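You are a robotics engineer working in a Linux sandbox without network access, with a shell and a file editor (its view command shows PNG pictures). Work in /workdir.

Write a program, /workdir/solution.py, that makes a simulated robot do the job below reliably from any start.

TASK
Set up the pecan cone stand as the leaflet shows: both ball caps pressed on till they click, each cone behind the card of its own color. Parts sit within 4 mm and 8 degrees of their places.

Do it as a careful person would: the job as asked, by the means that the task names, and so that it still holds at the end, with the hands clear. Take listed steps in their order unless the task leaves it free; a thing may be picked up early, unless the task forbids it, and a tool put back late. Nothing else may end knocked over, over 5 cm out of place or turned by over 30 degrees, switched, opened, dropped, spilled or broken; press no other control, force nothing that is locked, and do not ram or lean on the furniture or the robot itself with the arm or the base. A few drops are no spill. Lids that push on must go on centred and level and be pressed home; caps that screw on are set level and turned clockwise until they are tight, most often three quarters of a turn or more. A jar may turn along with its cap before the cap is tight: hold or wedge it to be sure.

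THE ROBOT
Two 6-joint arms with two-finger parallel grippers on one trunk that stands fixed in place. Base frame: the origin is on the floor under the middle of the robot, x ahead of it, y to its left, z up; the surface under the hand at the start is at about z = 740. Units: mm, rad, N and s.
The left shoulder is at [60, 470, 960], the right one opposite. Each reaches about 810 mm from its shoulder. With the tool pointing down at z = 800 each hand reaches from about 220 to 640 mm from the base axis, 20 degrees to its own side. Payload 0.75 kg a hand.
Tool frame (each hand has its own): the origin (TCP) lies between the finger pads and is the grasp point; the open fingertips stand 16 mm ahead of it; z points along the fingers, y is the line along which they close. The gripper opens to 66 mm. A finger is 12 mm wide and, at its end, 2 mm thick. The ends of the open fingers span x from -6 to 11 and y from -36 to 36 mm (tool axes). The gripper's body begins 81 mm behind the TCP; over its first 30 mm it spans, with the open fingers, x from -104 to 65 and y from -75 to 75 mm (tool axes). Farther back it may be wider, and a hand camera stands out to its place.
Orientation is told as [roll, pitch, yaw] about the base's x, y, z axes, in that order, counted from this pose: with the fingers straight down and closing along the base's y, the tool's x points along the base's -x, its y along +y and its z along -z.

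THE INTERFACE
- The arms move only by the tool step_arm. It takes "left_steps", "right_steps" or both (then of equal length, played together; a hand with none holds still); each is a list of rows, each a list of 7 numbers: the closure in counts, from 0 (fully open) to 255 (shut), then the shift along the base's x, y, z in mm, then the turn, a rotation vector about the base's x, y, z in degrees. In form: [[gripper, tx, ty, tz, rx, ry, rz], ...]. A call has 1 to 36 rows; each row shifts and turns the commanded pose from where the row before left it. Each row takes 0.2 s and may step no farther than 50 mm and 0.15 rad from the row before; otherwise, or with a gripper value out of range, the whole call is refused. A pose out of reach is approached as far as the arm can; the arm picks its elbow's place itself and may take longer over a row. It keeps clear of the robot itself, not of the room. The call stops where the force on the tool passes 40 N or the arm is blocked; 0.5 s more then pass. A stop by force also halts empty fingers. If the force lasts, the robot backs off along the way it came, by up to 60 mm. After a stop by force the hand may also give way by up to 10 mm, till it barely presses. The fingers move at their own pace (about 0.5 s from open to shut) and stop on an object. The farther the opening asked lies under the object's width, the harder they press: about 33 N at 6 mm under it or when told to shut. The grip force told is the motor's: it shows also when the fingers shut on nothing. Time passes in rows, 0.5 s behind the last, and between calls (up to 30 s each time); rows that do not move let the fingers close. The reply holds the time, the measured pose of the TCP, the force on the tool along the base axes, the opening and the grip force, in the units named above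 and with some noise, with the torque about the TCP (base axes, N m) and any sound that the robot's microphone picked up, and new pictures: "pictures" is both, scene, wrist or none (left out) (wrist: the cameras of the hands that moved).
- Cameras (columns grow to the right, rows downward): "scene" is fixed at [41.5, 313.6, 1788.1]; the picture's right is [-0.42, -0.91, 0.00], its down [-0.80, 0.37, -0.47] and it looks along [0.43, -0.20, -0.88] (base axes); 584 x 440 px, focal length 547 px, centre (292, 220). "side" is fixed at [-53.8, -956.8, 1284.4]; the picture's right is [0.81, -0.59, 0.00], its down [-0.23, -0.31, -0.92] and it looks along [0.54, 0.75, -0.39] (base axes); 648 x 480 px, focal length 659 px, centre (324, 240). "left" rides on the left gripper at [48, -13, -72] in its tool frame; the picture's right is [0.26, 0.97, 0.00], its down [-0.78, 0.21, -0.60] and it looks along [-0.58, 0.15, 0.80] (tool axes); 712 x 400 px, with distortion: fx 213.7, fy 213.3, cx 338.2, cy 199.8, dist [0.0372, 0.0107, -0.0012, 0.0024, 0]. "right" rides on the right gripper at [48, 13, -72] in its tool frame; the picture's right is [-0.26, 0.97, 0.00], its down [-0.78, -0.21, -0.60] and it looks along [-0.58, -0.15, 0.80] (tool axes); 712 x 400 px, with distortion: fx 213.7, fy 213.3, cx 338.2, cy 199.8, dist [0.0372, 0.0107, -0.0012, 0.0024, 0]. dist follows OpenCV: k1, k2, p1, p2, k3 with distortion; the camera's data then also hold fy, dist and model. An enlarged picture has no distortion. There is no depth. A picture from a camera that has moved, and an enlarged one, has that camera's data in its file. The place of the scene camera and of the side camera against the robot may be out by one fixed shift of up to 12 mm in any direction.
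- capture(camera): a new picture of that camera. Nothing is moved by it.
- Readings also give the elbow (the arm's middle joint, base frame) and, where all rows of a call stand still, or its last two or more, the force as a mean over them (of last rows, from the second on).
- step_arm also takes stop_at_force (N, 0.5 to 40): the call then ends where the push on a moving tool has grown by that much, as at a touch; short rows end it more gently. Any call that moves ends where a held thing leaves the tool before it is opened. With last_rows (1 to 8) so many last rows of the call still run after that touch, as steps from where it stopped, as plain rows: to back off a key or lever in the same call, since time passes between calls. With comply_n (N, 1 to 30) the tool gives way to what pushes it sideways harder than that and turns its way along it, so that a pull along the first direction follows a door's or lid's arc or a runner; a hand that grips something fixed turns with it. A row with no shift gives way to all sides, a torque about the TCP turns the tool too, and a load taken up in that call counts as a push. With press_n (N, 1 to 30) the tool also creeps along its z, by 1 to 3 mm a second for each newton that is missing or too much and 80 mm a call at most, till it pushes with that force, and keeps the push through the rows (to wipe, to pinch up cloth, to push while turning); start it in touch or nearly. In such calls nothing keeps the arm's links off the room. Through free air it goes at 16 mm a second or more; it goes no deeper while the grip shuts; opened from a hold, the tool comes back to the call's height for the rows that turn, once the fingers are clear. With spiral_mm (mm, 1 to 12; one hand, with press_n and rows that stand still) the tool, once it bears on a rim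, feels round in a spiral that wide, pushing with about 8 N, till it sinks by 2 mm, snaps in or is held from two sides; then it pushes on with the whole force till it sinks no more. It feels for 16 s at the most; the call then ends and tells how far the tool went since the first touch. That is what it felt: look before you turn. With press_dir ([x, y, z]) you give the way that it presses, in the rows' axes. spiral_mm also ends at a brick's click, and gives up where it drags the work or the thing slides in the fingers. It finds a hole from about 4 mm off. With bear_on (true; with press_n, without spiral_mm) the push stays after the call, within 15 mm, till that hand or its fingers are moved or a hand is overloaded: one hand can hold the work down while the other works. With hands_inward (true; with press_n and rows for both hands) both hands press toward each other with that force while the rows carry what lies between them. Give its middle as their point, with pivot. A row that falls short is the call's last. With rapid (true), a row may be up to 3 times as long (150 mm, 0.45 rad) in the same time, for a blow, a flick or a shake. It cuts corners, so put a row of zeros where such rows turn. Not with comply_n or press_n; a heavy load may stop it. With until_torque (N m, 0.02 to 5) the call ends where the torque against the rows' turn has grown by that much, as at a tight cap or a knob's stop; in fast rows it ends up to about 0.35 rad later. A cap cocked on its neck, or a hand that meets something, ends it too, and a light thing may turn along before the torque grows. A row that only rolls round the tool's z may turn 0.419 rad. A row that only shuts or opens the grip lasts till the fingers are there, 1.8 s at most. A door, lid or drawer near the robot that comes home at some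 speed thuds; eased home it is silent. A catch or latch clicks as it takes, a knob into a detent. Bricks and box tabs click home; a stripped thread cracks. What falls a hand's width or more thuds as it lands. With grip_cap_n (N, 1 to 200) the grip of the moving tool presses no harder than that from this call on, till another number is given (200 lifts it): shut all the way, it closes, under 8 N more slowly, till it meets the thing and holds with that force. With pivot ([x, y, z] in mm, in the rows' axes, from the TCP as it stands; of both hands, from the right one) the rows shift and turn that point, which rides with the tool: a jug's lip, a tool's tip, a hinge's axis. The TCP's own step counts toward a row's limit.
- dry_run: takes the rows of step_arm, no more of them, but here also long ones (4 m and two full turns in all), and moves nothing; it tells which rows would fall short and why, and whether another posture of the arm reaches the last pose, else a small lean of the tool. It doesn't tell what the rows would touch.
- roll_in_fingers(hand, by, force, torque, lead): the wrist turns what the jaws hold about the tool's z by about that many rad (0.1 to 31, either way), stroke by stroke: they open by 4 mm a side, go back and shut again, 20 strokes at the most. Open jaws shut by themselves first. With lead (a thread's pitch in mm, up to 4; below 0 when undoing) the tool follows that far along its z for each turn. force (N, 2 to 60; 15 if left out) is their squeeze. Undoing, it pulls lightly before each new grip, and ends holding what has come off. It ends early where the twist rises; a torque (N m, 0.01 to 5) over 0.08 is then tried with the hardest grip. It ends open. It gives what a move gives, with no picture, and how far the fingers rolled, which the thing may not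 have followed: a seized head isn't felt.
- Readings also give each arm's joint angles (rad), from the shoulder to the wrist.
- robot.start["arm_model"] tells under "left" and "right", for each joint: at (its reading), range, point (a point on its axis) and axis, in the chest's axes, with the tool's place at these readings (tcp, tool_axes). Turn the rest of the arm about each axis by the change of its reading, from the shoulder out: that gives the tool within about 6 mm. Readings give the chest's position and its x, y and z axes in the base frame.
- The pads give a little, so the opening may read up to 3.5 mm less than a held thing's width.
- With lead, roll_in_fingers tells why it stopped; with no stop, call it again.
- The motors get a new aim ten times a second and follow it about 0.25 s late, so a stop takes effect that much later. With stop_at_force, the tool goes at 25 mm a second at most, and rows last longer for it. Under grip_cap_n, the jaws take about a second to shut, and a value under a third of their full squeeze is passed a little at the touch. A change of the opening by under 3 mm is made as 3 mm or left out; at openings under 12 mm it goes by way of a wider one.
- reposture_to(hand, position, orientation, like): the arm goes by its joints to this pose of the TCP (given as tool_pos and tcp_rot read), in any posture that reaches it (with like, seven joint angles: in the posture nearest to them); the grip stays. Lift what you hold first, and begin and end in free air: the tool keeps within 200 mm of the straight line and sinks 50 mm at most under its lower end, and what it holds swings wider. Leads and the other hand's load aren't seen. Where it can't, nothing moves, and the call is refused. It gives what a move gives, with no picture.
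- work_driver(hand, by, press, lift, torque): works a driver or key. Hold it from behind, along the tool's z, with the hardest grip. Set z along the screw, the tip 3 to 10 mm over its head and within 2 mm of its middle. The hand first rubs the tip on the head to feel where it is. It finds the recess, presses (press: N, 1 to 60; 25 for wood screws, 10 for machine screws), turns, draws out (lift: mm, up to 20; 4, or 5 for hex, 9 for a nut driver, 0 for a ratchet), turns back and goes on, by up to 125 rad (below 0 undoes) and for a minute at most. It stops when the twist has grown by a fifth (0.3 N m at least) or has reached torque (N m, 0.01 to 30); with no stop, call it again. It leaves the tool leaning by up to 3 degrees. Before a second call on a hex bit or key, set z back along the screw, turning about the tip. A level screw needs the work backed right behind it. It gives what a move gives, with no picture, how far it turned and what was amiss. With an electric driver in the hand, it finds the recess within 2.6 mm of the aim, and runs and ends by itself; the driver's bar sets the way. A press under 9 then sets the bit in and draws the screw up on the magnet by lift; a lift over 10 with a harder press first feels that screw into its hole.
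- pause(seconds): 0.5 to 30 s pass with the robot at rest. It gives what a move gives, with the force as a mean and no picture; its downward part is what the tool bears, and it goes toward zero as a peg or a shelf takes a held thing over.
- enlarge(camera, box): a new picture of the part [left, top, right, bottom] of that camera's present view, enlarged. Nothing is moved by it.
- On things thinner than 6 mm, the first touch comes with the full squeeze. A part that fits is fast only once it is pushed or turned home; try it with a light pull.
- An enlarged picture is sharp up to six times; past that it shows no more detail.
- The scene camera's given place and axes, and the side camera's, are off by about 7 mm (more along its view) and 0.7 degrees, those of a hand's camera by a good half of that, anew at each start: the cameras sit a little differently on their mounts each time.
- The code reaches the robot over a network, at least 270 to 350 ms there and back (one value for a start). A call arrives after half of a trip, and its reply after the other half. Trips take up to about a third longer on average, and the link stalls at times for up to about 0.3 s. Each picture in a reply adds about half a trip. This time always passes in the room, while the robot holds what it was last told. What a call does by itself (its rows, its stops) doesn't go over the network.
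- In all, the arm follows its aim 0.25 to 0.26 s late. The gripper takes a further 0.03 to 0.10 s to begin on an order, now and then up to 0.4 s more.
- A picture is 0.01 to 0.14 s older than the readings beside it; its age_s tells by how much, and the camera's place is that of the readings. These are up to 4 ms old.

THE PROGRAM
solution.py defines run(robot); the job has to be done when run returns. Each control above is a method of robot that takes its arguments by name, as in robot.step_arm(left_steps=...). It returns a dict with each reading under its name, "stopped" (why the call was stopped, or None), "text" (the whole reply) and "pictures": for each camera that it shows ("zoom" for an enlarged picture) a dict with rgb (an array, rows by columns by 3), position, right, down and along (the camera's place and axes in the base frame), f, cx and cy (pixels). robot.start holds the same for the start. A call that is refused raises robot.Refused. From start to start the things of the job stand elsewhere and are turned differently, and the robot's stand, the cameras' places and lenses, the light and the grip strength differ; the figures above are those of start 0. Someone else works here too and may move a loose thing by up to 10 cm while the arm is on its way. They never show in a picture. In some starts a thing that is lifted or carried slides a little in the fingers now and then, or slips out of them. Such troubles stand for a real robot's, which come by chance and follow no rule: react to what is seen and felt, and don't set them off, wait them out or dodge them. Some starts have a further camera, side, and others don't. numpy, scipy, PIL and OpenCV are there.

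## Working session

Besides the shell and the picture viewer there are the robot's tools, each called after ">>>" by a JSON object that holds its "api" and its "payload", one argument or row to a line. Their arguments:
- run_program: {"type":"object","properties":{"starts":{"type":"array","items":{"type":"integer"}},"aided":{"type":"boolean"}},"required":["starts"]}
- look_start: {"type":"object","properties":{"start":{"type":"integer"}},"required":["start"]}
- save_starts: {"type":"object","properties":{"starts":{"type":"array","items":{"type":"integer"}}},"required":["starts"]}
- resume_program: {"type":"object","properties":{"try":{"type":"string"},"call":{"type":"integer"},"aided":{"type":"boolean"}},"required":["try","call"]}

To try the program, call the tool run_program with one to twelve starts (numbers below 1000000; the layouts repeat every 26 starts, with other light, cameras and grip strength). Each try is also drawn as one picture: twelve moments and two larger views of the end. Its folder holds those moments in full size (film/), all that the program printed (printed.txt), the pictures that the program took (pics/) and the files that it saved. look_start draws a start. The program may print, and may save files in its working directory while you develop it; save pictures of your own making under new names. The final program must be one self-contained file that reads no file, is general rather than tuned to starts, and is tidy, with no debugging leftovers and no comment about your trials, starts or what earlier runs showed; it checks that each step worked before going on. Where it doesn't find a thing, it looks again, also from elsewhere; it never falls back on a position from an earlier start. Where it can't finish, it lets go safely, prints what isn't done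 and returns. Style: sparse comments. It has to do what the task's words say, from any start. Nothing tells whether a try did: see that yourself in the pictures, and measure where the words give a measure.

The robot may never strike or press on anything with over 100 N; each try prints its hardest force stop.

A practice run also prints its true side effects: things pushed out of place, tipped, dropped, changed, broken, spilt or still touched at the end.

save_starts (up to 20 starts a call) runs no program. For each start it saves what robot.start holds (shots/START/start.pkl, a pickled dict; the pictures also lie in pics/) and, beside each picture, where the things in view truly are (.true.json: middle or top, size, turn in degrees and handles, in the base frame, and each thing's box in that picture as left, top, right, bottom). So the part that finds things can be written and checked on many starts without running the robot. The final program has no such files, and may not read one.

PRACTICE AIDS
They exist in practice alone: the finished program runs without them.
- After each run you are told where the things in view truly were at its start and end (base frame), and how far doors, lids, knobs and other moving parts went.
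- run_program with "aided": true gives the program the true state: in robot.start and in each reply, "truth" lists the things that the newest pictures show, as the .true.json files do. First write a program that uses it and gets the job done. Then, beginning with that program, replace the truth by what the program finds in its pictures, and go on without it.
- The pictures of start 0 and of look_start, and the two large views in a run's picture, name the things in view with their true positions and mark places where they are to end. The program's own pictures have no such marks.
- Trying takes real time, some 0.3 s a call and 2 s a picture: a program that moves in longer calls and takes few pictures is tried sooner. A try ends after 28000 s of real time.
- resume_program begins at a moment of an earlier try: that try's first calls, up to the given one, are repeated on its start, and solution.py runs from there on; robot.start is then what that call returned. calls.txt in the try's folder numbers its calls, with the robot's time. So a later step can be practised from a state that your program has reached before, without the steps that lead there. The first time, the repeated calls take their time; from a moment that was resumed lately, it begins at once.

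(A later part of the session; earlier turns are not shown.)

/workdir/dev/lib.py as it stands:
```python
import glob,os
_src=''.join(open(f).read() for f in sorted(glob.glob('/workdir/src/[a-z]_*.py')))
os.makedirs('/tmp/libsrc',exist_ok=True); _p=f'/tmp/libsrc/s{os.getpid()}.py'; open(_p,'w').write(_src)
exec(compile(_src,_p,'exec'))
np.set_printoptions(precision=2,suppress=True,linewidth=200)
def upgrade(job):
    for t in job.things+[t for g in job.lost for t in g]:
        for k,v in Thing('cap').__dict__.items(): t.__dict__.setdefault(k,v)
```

```bash
cd /workdir && cat src/i_skill.py src/g_motion.py
```

```text
# ---------------------------------------------------------------- handling

# how far the hand may run ahead of a thing that it slides
LEAD = np.array([7, 7, 0, 0, 0, rad(5)])


def surroundings(thing, margin):
    P = apply(thing.T, np.vstack(thing.shape.corners))
    return np.array(slices(np.c_[P.min(0) - margin, P.max(0) + margin]))


class Handler(Planner):
    """Takes things up, passes them on, slides them and lays them down."""

    def sight(self, cameras, P, focus):
        for thing, sure in zip(focus, self.look(cameras, P, focus)):
            if sure < 0.45:
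                raise Trouble(f"the {thing} isn't to be seen where it should be")

    def line_up(self, arm, target, points, tolerance, onward=10, look=None):
        """Brings points that ride with the tool over their places; look, on the way, puts the target right."""
        for attempt in range(6):
            arm.descend(target(), onward, (0.7, 0.45, 0.33)[min(attempt, 2)])
            miss = arm.miss(target(), points)
            if look and attempt == 0:
                look()
            elif norm(miss[:, :2], axis=1).max() < tolerance * (1 + 0.2 * attempt) and abs(miss[:, 2]).max() < 1.5:
                return

    def grasp(self, arm, thing, hold, grips):
        arm.set_fingers(grips.opening)
        above = lambda: raised(thing.T @ hold, grips.rise)
        self.travel(arm, above())
        close = self.snap(arm.name, np.vstack([round_about(apply(thing.T @ hold, TIP), 65), surroundings(thing, 25)]))
        sure, = self.fit([close], {thing: 5})
        for moved in self.review([close] + [self.snap(camera, round_about(thing.middle, 210)) for camera in self.fixed], thing):
            raise Trouble(f"the {moved} isn't where it was")
        if sure < 0.45:
            raise Trouble(f"the {thing} isn't to be seen where it should be")
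        goal = aim = raised(thing.T @ hold, -grips.sink)
        for tolerance in (2.2, 3, 4):
            self.line_up(arm, above, [TIP], 1.0, grips.rise)
            arm.move(aim, speed=8)
            miss = arm.miss(goal, TIP)
            if norm(miss) < tolerance:
                return self.shut_on(arm, thing, hold, grips)
            if norm(miss) > 7:
                break
            aim = at(*np.clip(0.7 * miss, -2.5, 2.5)) @ goal
            arm.move(above(), speed=10)
        raise Trouble(f"the fingers don't get down round the {thing}")

    def shut_on(self, arm, thing, hold, grips):
        if arm.load > 8 and not grips.sink:
            arm.move(raised(arm.T, 1.5))
        slip = untwist(inv(arm.T) @ thing.T @ hold, TIP) * [1, 0, 1, 0, 1, 0]
        arm.set_fingers(0, grips.force)
        if not -4.5 < arm.width - grips.width < 3:
            raise Trouble(f"the fingers missed the {thing}")
        arm.least_width = 0.7 * arm.width - 0.2
        arm.hold(thing, twist(slip, TIP) @ inv(hold))

    def take(self, arm, thing, hold, tip=UPRIGHT):
        grips, thing.berths = lifts(thing) if tip is UPRIGHT else FAR_OFF, [thing.T]
        self.grasp(arm, thing, tip @ hold, grips)
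        arm.hold(thing, arm.grip @ tip)
        arm.move(raised(arm.T, 13), speed=4)
        arm.move(raised(arm.T, grips.rise - 10), speed=10)

    def let_go(self, arm, grips):
        arm.held = None
        arm.set_fingers(grips.opening)
        arm.move(raised(arm.T, grips.rise), speed=10)

    def best_stance(self, arm, poses, rise, extra=0.0):
        """Of these poses for the held thing and of the turns that leave it looking the same, takes the handiest."""
        grips = copy(lifts(arm.held))
        grips.poses, grips.costs = inv(arm.grip)[None], np.zeros(1)
        stances = Stances(self, arm, arm.held, poses, grips, max(rise, grips.rise), extra)
        while stances.best.min() < np.inf:
            p = stances.best.argmin()
            if stances.confirm(p, 0):
                arm.hold(arm.held, inv(stances.hold(p, 0)))
                return poses[p]
        raise Trouble(f"the {arm.held} sits awkwardly in the fingers")

    def watch_held(self, arm, P, others=(), play=3):
        self.sight([arm.name, *self.fixed], P, {arm.held: play, **{t: play for t in others}})

    def lay(self, arm, T):
        thing = arm.held
        self.best_stance(arm, [T], 0)
        tool = lambda height: raised(T, height) @ inv(arm.grip)
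        self.travel(arm, tool(25))
        P = surroundings(Thing(thing.kind, T=T), 35)
        self.watch_held(arm, P)
        self.line_up(arm, lambda: tool(12), [TIP], 2.0)
        arm.move(tool(-2), speed=4)
        thing.T, thing.on = T, None
        for under in self.all(thing.kind):
            if norm(T[:3, 3] - raised(under.T, 10)[:3, 3]) < 15 and T[2, 3] > under.T[2, 3] + 5:
                thing.sit(under, inv(under.T) @ raised(at(*T[:2, 3], TABLE, yaw_of(T)), 10), sliding(1.5, 0.8))
        self.let_go(arm, lifts(thing))
        self.sight([arm.name], P, {thing: 5})

    def back_off(self, arm):
        """Gets a hand clear of what it was working on; it keeps what it has lifted."""
        thing = arm.held
        if arm.has_dropped:
            self.lose(thing)
            arm.held = None
        elif thing and thing.kind in SLIDES and thing.T[2, 3] < TABLE + 4:
            thing.T, thing.on, arm.held = at(*thing.T[:2, 3], TABLE, yaw_of(thing.T)), None, None
        if arm.closure == 255 and not arm.held:
            arm.set_fingers(arm.width + 8)
        if arm.T[2, 3] < 1000:
            arm.sweep([arm.q, self.above(arm, arm.q, arm.T[2, 3] + 45)], speed=8)

    def recover(self):
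        """Gets both hands out of the way, and looks where everything is."""
        arms = sorted(self.arms.values(), key=lambda arm: arm.held is not None)
        for arm in arms:
            self.back_off(arm)
        for arm in arms + arms[:1]:
            with suppress(Trouble):
                self.park(arm)
        views = [view for camera in self.fixed for view in self.overview(camera)]
        self.review(views)
        self.gather(views)
        self.look_about(views)

    def hand_over(self, giver, T, holds):
        """Takes the held thing to T, where the other hand takes it over."""
        thing, taker, grips = giver.held, self.other(giver), lifts(giver.held)
        given, taken = holds
        turn = min(grips.turns, key=lambda turn: norm(turn @ inv(giver.grip) - given))
        giver.hold(thing, giver.grip @ inv(turn))
        self.travel(giver, T @ inv(giver.grip))
        taker.set_fingers(LIFTS[thing.kind].opening)
        before = lambda: backed(thing.T @ taken, 45)
        self.travel(taker, before(), giving_way=False)
        P = round_about(thing.middle, 130)
        self.sight([taker.name, giver.name], P, {thing: 3})
        self.line_up(taker, before, [TIP], 1.5)
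        taker.move(thing.T @ taken, speed=8)
        self.shut_on(taker, thing, taken, LIFTS[thing.kind])
        giver.held, thing.rest = None, 0
        giver.set_fingers(grips.opening)
        giver.move(backed(giver.T, 60), speed=12)
        self.park(giver)

    def slide(self, thing, way):
        """Slides a thing along as much of the way as one hold allows."""
        grips = SLIDES[thing.kind]
        options = [Stances(self, arm, thing, way, grips, grips.rise) for arm in self.arms.values()]
        while True:
            costs = np.array([stances.best for stances in options])
            lasting = np.isfinite(costs.cumsum(1))
            gains = np.where(lasting, 1 - 0.25 * np.minimum(costs, 3), 0).sum(1)
            k, g = np.unravel_index(gains.argmax(), gains.shape)
            count = lasting[k, :, g].sum()
            if count < 2:
                raise Trouble(f"there is no hold to slide the {thing} by")
            if all(options[k].confirm(p, g) for p in range(count)):
                break
        arm = options[k].arm
        self.grasp(arm, thing, grips.poses[g], grips)
        lead = np.zeros(6)
        for first in range(1, count, 3):
            part = way[first:min(first + 3, count)]
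            arm.move(*(twist(lead, T[:3, 3]) @ T @ inv(arm.grip) for T in part), speed=8)
            self.set_level(arm, thing)
            lead = np.clip(0.5 * lead + 0.7 * untwist(part[-1] @ inv(thing.T), thing.T[:3, 3]), -LEAD, LEAD)
        arm.move(arm.T)
        arm.held, thing.on = None, None
        self.let_go(arm, grips)
        self.sight([arm.name, "scene"], surroundings(thing, 20), {thing: 5})

    def set_level(self, arm, thing):
        """Looks where a thing has got to that is held but lies on the table."""
        thing.T, thing.on, arm.held = at(*thing.T[:2, 3], TABLE, yaw_of(thing.T)), None, None
        self.sight([arm.name, "scene"], surroundings(thing, 20), {thing: 10})
        arm.hold(thing, inv(arm.T) @ thing.T)


# ---------------------------------------------------------------- getting about

CALIBRATION_VIEWS = (((420, -300, 960), 0, 0, 0), ((430, -250, 960), 90, 0, 0), ((430, -250, 960), -70, 0, 0),
                     ((450, -120, 960), -30, 30, 50), ((330, -120, 950), 50, 0, 0), ((400, -80, 950), 50, 35, 50),
                     ((300, -100, 950), 140, 20, 50), ((330, -330, 980), 20, 35, 30), ((400, -200, 960), 30, 30, 80),
                     ((380, -150, 980), -20, 15, 0), ((450, -200, 990), 110, 25, 20), ((350, -220, 970), 60, 40, 30))


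def pointing(position, yaw=0.0, lean=0.0, toward=0.0):
    """A tool pose: fingers down, turned by yaw, then leaning toward a heading; in degrees."""
    return pose(rot(rz(rad(toward)) @ -Y * rad(lean)) @ rz(rad(yaw)) @ DOWN, position)


def grown_way(start, goal, clear):
    """A way through the joints' space, found by growing a tree of clear moves from either end; or None."""
    rng = np.random.default_rng(0)
    trees = [[start]], [[goal]]
    nearest = lambda tree, q: min(tree, key=lambda way: norm((way[-1] - q) * SWEEP))
    for k in range(1200):
        toward = start + (goal - start) * rng.random(6) + rng.normal(size=6) * 0.45 - [0, 0.4, 0, 0, 0, 0]
        toward = np.clip(toward, LOW + 0.05, HIGH - 0.05)
        way = nearest(trees[k % 2], toward)
        q = way[-1] + (toward - way[-1]) * min(1, rng.uniform(30, 150) / norm((toward - way[-1]) * SWEEP))
        if clear(way[-1], q):
            trees[k % 2].append(way + [q])
            rest = nearest(trees[1 - k % 2], q)
            if clear(q, rest[-1]):
                way = (way + [q] + rest[::-1])[::-1 if k % 2 else 1]
                short = way[:1]
                while len(way) > 1:
                    way = way[next(i for i in range(len(way) - 1, 0, -1) if i == 1 or clear(way[0], way[i])):]
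                    short.append(way[0])
                return short
    return None


class Cell(Scene):
    """The scene, with ways through it for the arms."""

    def __init__(self, robot):
        super().__init__(robot)
        self.table = body(0.0, 0.0, slices(((0, 1200), (-1200, 900), (600, TABLE))), pitch=5000)
        # the robot's own platform, and what lies to both sides of the work
        self.bounds = [body(margin, 0.0, slices(limits), pitch=5000) for margin, limits in (
            (5.0, ((-300, 172), (-700, 700), (600, 835))), (-20.0, ((-300, 1200), (590, 900), (600, 2000))),
            (5.0, ((200, 1200), (-1200, -590), (600, 860))))]
        self.parks = {}

    def other(self, arm):
        return next(a for a in self.arms.values() if a is not arm)

    def room(self, arm, q, width, others, limit, load=None):
        """The least room, beyond their margins, between others and the arm at q with a load (shape and grip)."""
        T = arm.place(arm.ghosts, q, width)
        moving = arm.ghosts + ([Thing("load", T=T @ load[1], shape=load[0])] if load else [])
        apart = norm(np.array([m.middle for m in moving])[:, None] - [o.middle for o in others], axis=2)
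        apart -= np.add.outer([m.shape.radius for m in moving], [o.shape.radius for o in others])
        for i, k in zip(*np.nonzero(apart < limit + 30)):
            margin = moving[i].margin + others[k].margin
            limit = min(limit, gap(moving[i], others[k], limit + margin) - margin)
        return limit

    def obstacles(self, *without):
        return [t for t in self.things if t not in without] + self.bounds + [self.table]

    def above(self, arm, q, height, inward=0):
        """The readings with the tool raised from where it is at q, and drawn in toward the shoulder."""
        T = arm.place(arm.ghosts, q, arm.width)
        T[2, 3] = max(T[2, 3], height)
        toward = unit((shoulder(arm.side) - T[:3, 3]) * [1, 1, 0])
        ways = (arm.solve(pose(p=toward * d) @ T) for d in range(inward, inward + 200, 20))
        return next((way for way in ways if way is not None), q)

    def route(self, arm, goal, apart):
        """Joint readings to pass through on a clear way to goal, or None; there the arms are so far apart."""
        load = arm.held and (arm.held.shape, arm.grip)
        others = self.obstacles(arm.held) + self.other(arm).bodies
        room = lambda q, limit: self.room(arm, q, arm.width, others, limit, load)
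        if self.room(arm, goal, arm.width, self.other(arm).bodies, apart, load) < apart:
            return None
        ends = [(q, room(q, 25)) for q in (arm.q, goal)]

        @cache
        def clear(a, b):
            a, b = np.array(a), np.array(b)
            length, gone = norm((b - a) * SWEEP), 0
            while gone < length:
                q = a + (b - a) * gone / length
                need = min(20, *(min(r - 2, 10) + 0.08 * norm((q - end) * SWEEP) for end, r in ends))
                spare = room(q, need + 40) - need
                if spare < 0:
                    return False
                gone += spare + max(need, 5) * 0.7
            return True

        options = [[arm.q, goal]]
        for height in (830, 880, 930, 990, 1050, 1110):
            a, b = (self.above(arm, q, height) for q in (arm.q, goal))
            for inward in (0, 100, 200):
                via = [self.above(arm, q, height, inward) for q in (arm.q, goal)]
                options += [[arm.q, via[0], goal], [arm.q, via[1], goal], [arm.q, *via, goal], [arm.q, a, *via, b, goal]]
        for option in sorted(options, key=lambda o: norm(np.diff(o, axis=0) * SWEEP, axis=1).sum()):
            if all(clear(tuple(a), tuple(b)) for a, b in zip(option, option[1:])):
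                return option
        return grown_way(arm.q, goal, lambda a, b: clear(tuple(a), tuple(b))) if apart < 10 else None

    def travel(self, arm, T, giving_way=True):
        """Takes the tool to T by a clear way; the other arm makes room if it has to."""
        if not arm.aim_known:
            arm.reset_aim()
        far = norm(T[:3, 3] - arm.T[:3, 3]) > 80
        if far:
            arm.bias = np.zeros(6)
            arm.update()
        goal = arm.solve(T)
        if goal is None:
            raise Trouble(f"out of the {arm.name} arm's reach")
        route = self.route(arm, goal, 30 if giving_way else 2)
        if route is None and giving_way:
            self.park(self.other(arm))
            route = self.route(arm, goal, 2)
        if route is None:
            raise Trouble(f"no clear way for the {arm.name} arm")
        arm.sweep(route)
        if far:
            arm.reset_aim()

    def park(self, arm):
        self.travel(arm, self.parks[arm.name], giving_way=False)

    def parking_places(self, arm):
        """Poses out of the way, those first that hide least of the table from the fixed cameras."""
        P = WORK_MIDDLE + np.c_[np.mgrid[-280:281:40, -480:481:40].reshape(2, -1).T, np.zeros(15 * 25)]
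        places = []
        for heading in (-70, -40, -10, 20, 50) if arm.side > 0 else (-5, -25, -45):
            T = pointing(shoulder(arm.side) + rz(rad(heading)) @ [270, 0, 110], heading)
            arm.place(arm.ghosts, arm.solve(T), OPEN)
            hidden = sum((~in_sight(eye[:3, 3], P, arm.ghosts)).mean() * (1 if name == "scene" else 0.3)
                         for name, eye in self.fixed.items())
            places.append((hidden + 0.0002 * arm.side * heading, T))
        return [T for _, T in sorted(places, key=lambda place: place[0])]

    def overview(self, camera):
        views = [self.snap(camera, round_about(np.array([500, y, TABLE]), (260, 200))) for y in (300, 20, -270)]
        for view in views:
            view.doubt = (12.0, 0.5)
        return views

    def survey(self):
        """Finds the kit, and calibrates the cameras and the arms on it."""
        places = {name: self.parking_places(arm) for name, arm in self.arms.items()}
        views = []
        for turn in (1, 0):
            self.parks = {name: some[0 if turn else -1] for name, some in places.items()}
            for name, arm in self.arms.items():
                self.travel(arm, self.parks[name])
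            views += self.overview("scene")
            self.gather(views[-3:])
            if len(self.lost) < 4:
                break
        if len(self.lost) > 9:
            raise Trouble("the kit isn't to be seen")
        self.parks = {name: some[0] for name, some in places.items()}
        views = self.calibrate(views)
        self.find_edge(views)
        for thing in [t for t in self.things if t.on is None]:
            traces = [Trace(view, self.family(thing), self.things) for view in views]
            if max(quality([trace], thing) * (len(trace) > 10) for trace in traces) < 0.6 or support(traces) < 0.4:
                self.lose(thing, fallen=False)
        self.gather(views)
        self.look_about([view for view in views if view.camera in self.fixed])
        return True

    def look_about(self, views):
        """Searches the table for lost parts with the hands' cameras, first where such a part last was."""
        wanted = lambda: [group[0] for group in self.lost if group[0].kind != "leaflet"]
        spots = [np.array([x, y, TABLE]) for x in (340, 520, 700) for y in (-390, -130, 130, 390)]
        spots += [np.r_[thing.middle[:2], TABLE] for thing in wanted() if thing.fallen]
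        while wanted() and spots:
            spot = spots.pop(np.argmin([norm(spot - wanted()[0].middle) for spot in spots]))
            arm = self.arms["left" if spot[1] > 0 else "right"]
            ahead = unit((spot - shoulder(arm.side)) * [1, 1, 0])
            heading = deg(np.arctan2(ahead[1], ahead[0]))
            lean = np.clip((norm(spot - shoulder(arm.side)) - 420) / 10, 0, 30)
            with suppress(Trouble):
                self.travel(arm, pointing(spot - (40 + 5 * lean) * ahead + 240 * Z, heading, lean, heading))
                close = self.snap(arm.name, round_about(spot, 150))
                self.fit([close], {})
                self.gather([close, *(view for view in views if view.inside(view.project(spot)[0]))], spot, (160, 190))

    def calibrate(self, views):
        fits = {name: Calibration(arm) for name, arm in self.arms.items()}
        freedoms = [*fits.values(), Freedom(self.things, sliding(15, 0.8), WORK_MIDDLE)]
        freedoms += [self.freedom(thing, 5) for thing in self.things if thing.on is None]
        marks = [t for t in self.things if t.kind != "leaflet"]
        freedoms.append(Freedom(views, spread(9, 0.7), views[0].eye))
        traces = [Trace(view, marks) for view in views]
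        doubt = refine(traces, freedoms, (5, 4, 3))
        for k, (name, arm) in enumerate(self.arms.items()):
            fit, own = fits[name], slice(k * len(ERRORS), (k + 1) * len(ERRORS))
            for (x, y, z), yaw, lean, toward in CALIBRATION_VIEWS:
                if len(fit.readings) == 8:
                    break
                try:
                    self.travel(arm, pointing((x, y if arm.side > 0 else 80 - y, z), arm.side * yaw, lean, arm.side * toward))
                except Trouble:
                    continue
                view = self.snap(name, apply(self.lens(name).T, [(-100, -93, 100), (110, 30, 100)]))
                J, expected = fit.slopes(arm.q), view.T
                S = J @ doubt[own, own] @ J.T + spread(2.5, 0.5) ** 2 + spread((12, 12, 0), 0) ** 2 * (not fit.readings)
                free = Freedom([view] + view.screens, 1.3 * np.linalg.cholesky(S), view.eye)
                search([Trace(view, marks)], free, 1500)
                trace = Trace(view, marks)
                refine([trace], [free], (5, 4, 3, 2))
                if support([trace]) > 0.55:
                    eye = expected[:3, 3]
                    freedoms.append(Freedom([view], spread(0.4, 0.08), eye, untwist(view.T @ inv(expected), eye)))
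                    fit.readings[view] = arm.q
                    traces.append(trace)
                    doubt = refine(traces, freedoms, (3, 2))
            self.park(arm)
            if len(fit.readings) < 5:
                raise Trouble(f"the {name} arm couldn't be calibrated")
        for camera in self.fixed.keys() - {"scene"}:
            some = [Trace(view, marks) for view in self.overview(camera)]
            free = Freedom([trace.view for trace in some], spread(10, 0.7), self.fixed[camera][:3, 3])
            search(some, free, 1500)
            refine(some, [free], (5, 4, 3, 2))
            if support(some) > 0.6:
                freedoms.append(free)
                traces += some
        views = [trace.view for trace in traces]
        refine([Trace(view, marks) for view in views], freedoms, (3, 2, 2))
        self.fixed = {view.camera: view.T for view in views if view.camera in self.fixed}
        return views
```

```bash
cd /workdir && cat src/f_sight.py dev/dry.py
```

```text
# ---------------------------------------------------------------- what is where

KIT = (("base", None, 1), ("shelf", None, 2), ("sign", "dark", 1), ("cone", "red", 2), ("cone", "green", 2),
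       ("cone", "blue", 2), ("cap", "red", 2), ("leaflet", "white", 1))
WORK_MIDDLE, WORK_HALF = np.array([520.0, 0.0, TABLE]), np.array([330.0, 520.0])


def round_about(centre, half, height=0.0):
    """The corners of a box that stands on centre."""
    half = half * np.ones(2)
    return np.array(slices(((-half[0], half[0]), (-half[1], half[1]), (0, height)))) + centre


class Calibration:
    """The errors of an arm, as a freedom of the views of its camera."""

    def __init__(self, arm):
        self.arm, self.z, self.readings = arm, arm.errors / ERRORS, {}

    def set(self, z):
        for view, q in self.readings.items():
            view.T = squared_up(self.arm.camera_at(q, z * ERRORS) @ inv(self.arm.camera_at(q, self.z * ERRORS)) @ view.T)
        self.z, self.arm.errors = z, z * ERRORS
        self.arm.update()

    def slopes(self, q):
        T = self.arm.camera_at(q, self.z * ERRORS)
        moved = (self.arm.camera_at(q, (self.z + d) * ERRORS) for d in np.eye(len(ERRORS)) * 1e-3)
        return np.array([untwist(M @ inv(T), T[:3, 3]) for M in moved]).T * 1e3

    def motion(self, trace):
        if trace.view not in self.readings:
            return np.zeros((len(trace), len(ERRORS)))
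        return -trace.motion(trace.view.eye) @ self.slopes(self.readings[trace.view])


class Snapshot:
    """The state of a fit, and how good it is."""

    def __init__(self, movable, freedoms, merit=-np.inf, sure=()):
        self.poses, self.zs = {m: squared_up(m.T) for m in movable}, {f: f.z for f in freedoms}
        self.merit, self.sure = merit, sure

    def restore(self):
        for m, T in self.poses.items():
            m.T = T
        for freedom, z in self.zs.items():
            freedom.z = z


class Scene:
    """The things on the table and the cameras that keep track of them."""

    def __init__(self, robot):
        self.robot, self.things, self.edge = robot, [], None
        # each thing that has yet to be found, with those that sit on it
        self.lost = [stocked_rack()] + [[Thing(kind, paint)] for kind, paint, count in KIT for _ in range(count)]
        self.arms = {name: Arm(robot, name) for name in SIDES}
        self.lenses = {name: View(picture) for name, picture in robot.start["pictures"].items()}
        self.fixed = {name: lens.T for name, lens in self.lenses.items() if name not in SIDES}

    def all(self, kind, paint=None):
        return [t for t in self.things if t.kind == kind and paint in (None, t.paint)]

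    def family(self, thing):
        return [thing] + [member for t in self.things if t.on is thing for member in self.family(t)]

    def screens(self):
        return [part for arm in self.arms.values() for part in arm.bodies]

    def lens(self, camera):
        arm, like = self.arms.get(camera), self.lenses[camera]
        T = arm.camera_on(arm.T, arm.errors) if arm else self.fixed[camera]
        return Lens(T, like.f, like.c, like.w, like.h, self.screens())

    def snap(self, camera, P):
        """A picture of the camera, enlarged to hold the points P."""
        lens = self.lens(camera)
        size = np.array([lens.w, lens.h])
        uv = np.clip(lens.project(np.asarray(P))[0], 0, size)
        half = size / 2 * np.clip((np.ptp(uv, axis=0) / size).max(), 1 / 6, 1)
        middle = np.clip((uv.min(0) + uv.max(0)) / 2, half, size - half)
        box = np.r_[middle - half, middle + half].round().astype(int).tolist()
        view = View(self.robot.enlarge(camera=camera, box=box)["pictures"]["zoom"], camera)
        if camera in self.arms:
            self.arms[camera].stand_at(view.T @ inv(self.arms[camera].mount))
        view.T, view.screens = self.lens(camera).T, [copy(part) for part in self.screens()]
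        return view

    def lose(self, thing, fallen=True):
        group = self.family(thing)
        self.things, thing.on = [t for t in self.things if t not in group], None
        thing.fallen = fallen and thing.kind not in ("base", "rack")
        self.lost.append(group)

    def gather(self, views, centre=WORK_MIDDLE, half=WORK_HALF):
        """Adds those of the lost things that show in the views; for a fallen one, the first has to be a hand's."""
        for group in [group for group in self.lost if views[0].camera in self.arms or not group[0].fallen]:
            sure, T = detect(views, group, centre, half, self.things)
            if sure > 0.68:
                self.lost.remove(group)
                self.things += group
                self.find_at(group, T, views[0])

    def find_at(self, group, T, view):
        """Notes where a thing has turned up, how it lies and on what."""
        put(group, T)
        thing, rests = group[0], [rest for rest, _ in RESTS[group[0].kind]]
        thing.on, thing.rest = None, int(np.argmin([tilt_of(T @ inv(rest)) for rest in rests]))
        if thing.rest and thing.kind in BLANKS and upside_down(view, thing):
            thing.T = thing.T @ twist(np.r_[0, 0, 0, np.pi * Y], thing.shape.middle)
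        floors = [t for t in self.things if t.kind in FLOORS and t.middle[2] < thing.middle[2] - 4 and gap(thing, t, 3) < 3]
        lie = thing.T @ inv(rests[thing.rest])
        if floors and thing.fallen:
            thing.on = max(floors, key=lambda t: t.middle[2])
        elif tilt_of(lie) < rad(4) and abs(lie[2, 3] - TABLE) < 3.5:
            put(group, at(*lie[:2, 3], TABLE, yaw_of(lie)) @ rests[thing.rest])
            thing.fallen = False

    def review(self, views, sought=None):
        """Looks anew for the things that the views should show and hardly do; gives those that have moved or gone."""
        changed = []
        near_by = [t for t in self.things if not sought or norm(t.middle - sought.middle) < 120 + t.shape.radius]
        for thing in sorted(near_by, key=lambda t: t.on is not None):
            if thing not in self.things or thing.kind == "leaflet" or isinstance(thing.on, Arm):
                continue
            group, before = self.family(thing), copy(thing)
            others = [t for t in self.things if t not in group]
            sure = quality([Trace(view, group, others, most=150) for view in views], thing)
            shown = share_shown(views, group, others)
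            if sure > (0.93 if thing is sought else 0.6) or shown < 0.3 or thing.fallen and sure > 0.5:
                continue
            near, T = rate(views, group, before.T, others)
            far, S = detect(views, group, before.middle, (140, 140), others)
            if far > max(near + (0.04 if thing is sought or not sought else 0.2), 0.68):
                T = S
            elif near < max(sure + 0.1, 0.68) or thing.on is not None:
                T = before.T
            put(group, before.T)
            if norm(apply(T, thing.shape.middle) - before.middle) > 4:
                self.find_at(group, T, views[0])
                changed.append(thing)
            elif max(sure, near) < 0.3 and (thing is sought or thing.on is None and shown > 0.6):
                self.lose(thing)
                changed.append(thing)
        return changed

    def find_edge(self, views):
        """Where the table ends on the robot's side."""
        xs = np.arange(360.0, 150, -3)
        P = np.array([[(x, y, TABLE) for y in range(-400, 500, 20)] for x in xs])
        drops = []
        for view in views:
            v, u, shown = view.pixels(P)
            light = np.where(shown & ~view.covered(self.things)[v, u], tone(view.smooth[v, u])[..., 0], np.nan)
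            drops.append(light[:-4] - light[4:])
        drops = np.hstack(drops)
        steep = ((drops > 0.15).sum(1) > 0.6 * np.isfinite(drops).sum(1) + 3)
        nearest = min(apply(t.T, t.shape.wires)[:, 0].min() for t in self.things)
        self.edge = min(xs[4:][steep].max() + 3, nearest) if steep.any() else nearest

    def freedom(self, thing, scale):
        if thing.on is None or thing.fallen:
            L = spread((0.6, 0.6, 0.3), 0.35) if thing.fallen else sliding(0.6, 0.35)
            return Freedom(self.family(thing), L * scale, thing.middle)
        home = thing.on.T @ thing.seat
        pivot = apply(home, thing.pivot)
        L = np.kron(np.eye(2), home[:3, :3]) @ thing.play * scale
        return Freedom(self.family(thing), L, pivot, untwist(thing.T @ inv(home), pivot))

    def look(self, cameras, P, focus):
        """Fits all that shows round the points P to new pictures.

        focus tells for some things how many times their usual play they may be off; gives how sure each of them is."""
        return self.fit([self.snap(camera, P) for camera in cameras], focus)

    def fit(self, views, focus):
        groups = [[t for t in self.family(thing) if t is thing or t not in focus] for thing in focus]
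        groups.append([t for t in self.things if not any(t in group for group in groups)])
        traced = lambda: [[Trace(v, group, self.things, most=300) for v in views if group] for group in groups]
        arms = {}
        for name, arm in self.arms.items():
            riding = [m for v in views if v.camera == name for m in (v, *v.screens)] + [arm.held] * bool(arm.held)
            if riding:
                arms[arm] = Freedom(riding, spread(1.6, 0.4), arm.T[:3, 3] - arm.bias[:3], arm.bias)
        own = {thing: self.freedom(thing, focus.get(thing, 1)) for thing in self.things}
        freedoms = [*arms.values(), *own.values(), *map(Swell, views)]
        freedoms += [Freedom([v], spread(0.6, 0.05), next(iter([*focus, *self.things])).middle) for v in views if v.camera in self.fixed]
        movable = views + self.things + [part for view in views for part in view.screens]
        best = first = Snapshot(movable, freedoms)
        for afresh, arms_by, things_too in ((True, 0, False), (True, 1, True), (False, len(groups), False), (False, 0, True)):
            (first if afresh else best).restore()
            traces = traced()
            for freedom in arms.values():
                search([t for some in traces[::-1][:arms_by] for t in some if len(t) > 15], freedom)
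            for thing, some in zip(focus, traces * things_too):
                search(some, own[thing], scale=3 if isinstance(thing.on, Arm) and not afresh and best.sure[0] < 0.6 else 1)
            for reaches in ((5, 4, 3), (2, 2)):
                traces = traced()
                refine(sum(traces, []), freedoms, reaches)
            sure = [quality(some, thing) for thing, some in zip(focus, traces)]
            stray = sum(f.z @ f.z for f in arms.values())
            merit = np.mean(sure or 0) + 0.3 * support(traces[-1]) - 0.002 * stray - 0.01 * (best is not first)
            if merit > best.merit:
                best = Snapshot(movable, freedoms, merit, sure)
            if min(best.sure, default=0) > 0.8:
                break
        best.restore()
        sure, biases = best.sure, {arm: f.L @ f.z for arm, f in arms.items()}
        for arm, bias in biases.items():
            arm.bias = bias
            if arm.held:
                arm.grip = squared_up(inv(arm.place(arm.bodies, arm.q, arm.width)) @ arm.held.T)
            arm.update()
        for card in self.all("card") * bool(min(sure, default=0) > 0.6):
            for view in views * (card.paint is None):
                card.tones.append(tone(view.smooth[within(Trace(view, [card], self.things), card)]))
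        return sure

    def name_cards(self):
        """Tells the cards apart by the hues in which they have shown."""
        hues = {card: np.median(np.vstack([np.zeros(3), *card.tones]), 0) for card in self.all("card") if not card.paint}
        for paint, tint in (("red", Y), ("blue", Z), ("green", -Y - Z))[:len(hues)]:
            card = max(hues, key=lambda card: hues[card] @ tint)
            card.paint = paint
            del hues[card]
"""dry.py layouts.. : the whole job on the kinematic fake"""
import sys,time,traceback; sys.path.insert(0,'/workdir/dev')
from lib import *; from off import *; from viz import sheet
import fake
class Dry(Job):
    def look(s,cameras,P,focus): s.pics+=len(cameras); return [1]*len(focus)
    def survey(s): return True
    def inspect(s): return True
    def snap(s,*a): s.pics+=1
    def fit(s,v,focus): return [1]*len(focus)
    def review(s,*a): return []
    def look_about(s,*a): pass
    def name_cards(s):
        for c,p in zip(s.all('card'),('blue','red','green')): c.paint=p
    def recover(s): raise RuntimeError(traceback.format_exc())
    def shut_on(s,arm,thing,hold,grips):
        s.robot.stop[arm.name]=grips.width; super().shut_on(arm,thing,hold,grips)
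    def note(s,m): s.log.append(m)
    def grasp(s,arm,thing,hold,grips,*a):
        s.note(f'{arm.name[0].upper()}:{thing.kind}{deg(np.arccos(-(thing.T@hold)[2,2])):.0f}'); super().grasp(arm,thing,hold,grips,*a)
    def lay(s,arm,T): s.note(f'lay({T[0,3]:.0f},{T[1,3]:.0f},{T[2,3]-TABLE:.0f})'); super().lay(arm,T)
    def hand_over(s,*a): s.note('hand'); super().hand_over(*a)
    def take(s,arm,thing,hold,tip=UPRIGHT):
        if tip is not UPRIGHT: s.note(f'tip{deg(tilt_of(tip)):.0f} x{apply(hold,TIP)[0]:.0f} q{arm.solve(thing.T@tip@hold).round(2)}')
        super().take(arm,thing,hold,tip)
    def slide(s,thing,way):
        s.ims.append(top(s,f'{s.n} slide',[Thing(thing.kind,T=T) for T in way[1::2]])); super().slide(thing,way); s.note(f'slid({thing.T[0,3]:.0f},{thing.T[1,3]:.0f},{deg(yaw_of(thing.T)):.0f})')
    def put_up(s,arm,place):
        r=super().put_up(arm,place); s.note(f'>{deg(np.arccos(-arm.T[2,2])):.0f}'); return r
    def route(s,arm,goal,apart):
        r=super().route(arm,goal,apart)
        if r is None and apart<5:
            load=arm.held and (arm.held.shape,arm.grip); others=s.obstacles(arm.held)+s.other(arm).bodies
            for nm,q in (('from',arm.q),('to',goal)):
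                print(nm,arm.name,q.round(2),forward(arm.side,q)[:3,3].round(0),[(o.kind,o.middle.round(0),round(x,1)) for o in others for x in [s.room(arm,q,arm.width,[o],25,load)] if x<20])
        return r
def _push(s,*f): s.snapped=True
Arm.push=_push
_gw=grown_way
def grown_way(*a):
    t=time.time(); r=_gw(*a); c.note(f'[rrt {r and len(r)} {time.time()-t:.0f}s]'); return r
ims=[]
from ckload import ck
for n in sys.argv[1:]:
    t0=time.time()
    if ':' in n:
        run_,k,*only=n.split(':'); r=fake.Fake(globals(),0); c=ck(globals(),run_,k,r); c.__class__=Dry; upgrade(c)
        for a in c.arms.values(): r.aim[a.name]=a.aim; r.q[a.name]=a.q; r.put(a.name)
    else: c=scene(globals(),int(n),Dry); only=()
    c.log=[]; c.ims=[]; c.n=n; c.pics=0
    try:
        if only:
            for p in c.places:
                if only[0] in p.name and not p.thing: c.persist(c.fill,p)
        else:
            for a in c.arms.values(): c.park(a)
            c.assemble()
        res='ok'
    except Trouble as e: res='TROUBLE '+str(e)
    except Exception: res=traceback.format_exc()
    print(n,res,f'{time.time()-t0:.0f}s calls {c.robot.n} rows {c.robot.rows} pics {c.pics}\n  ',' '.join(c.log),flush=True); ims+=c.ims+[top(c,f'{n} end')]
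sheet(ims,'/tmp/dry.png',4)
```

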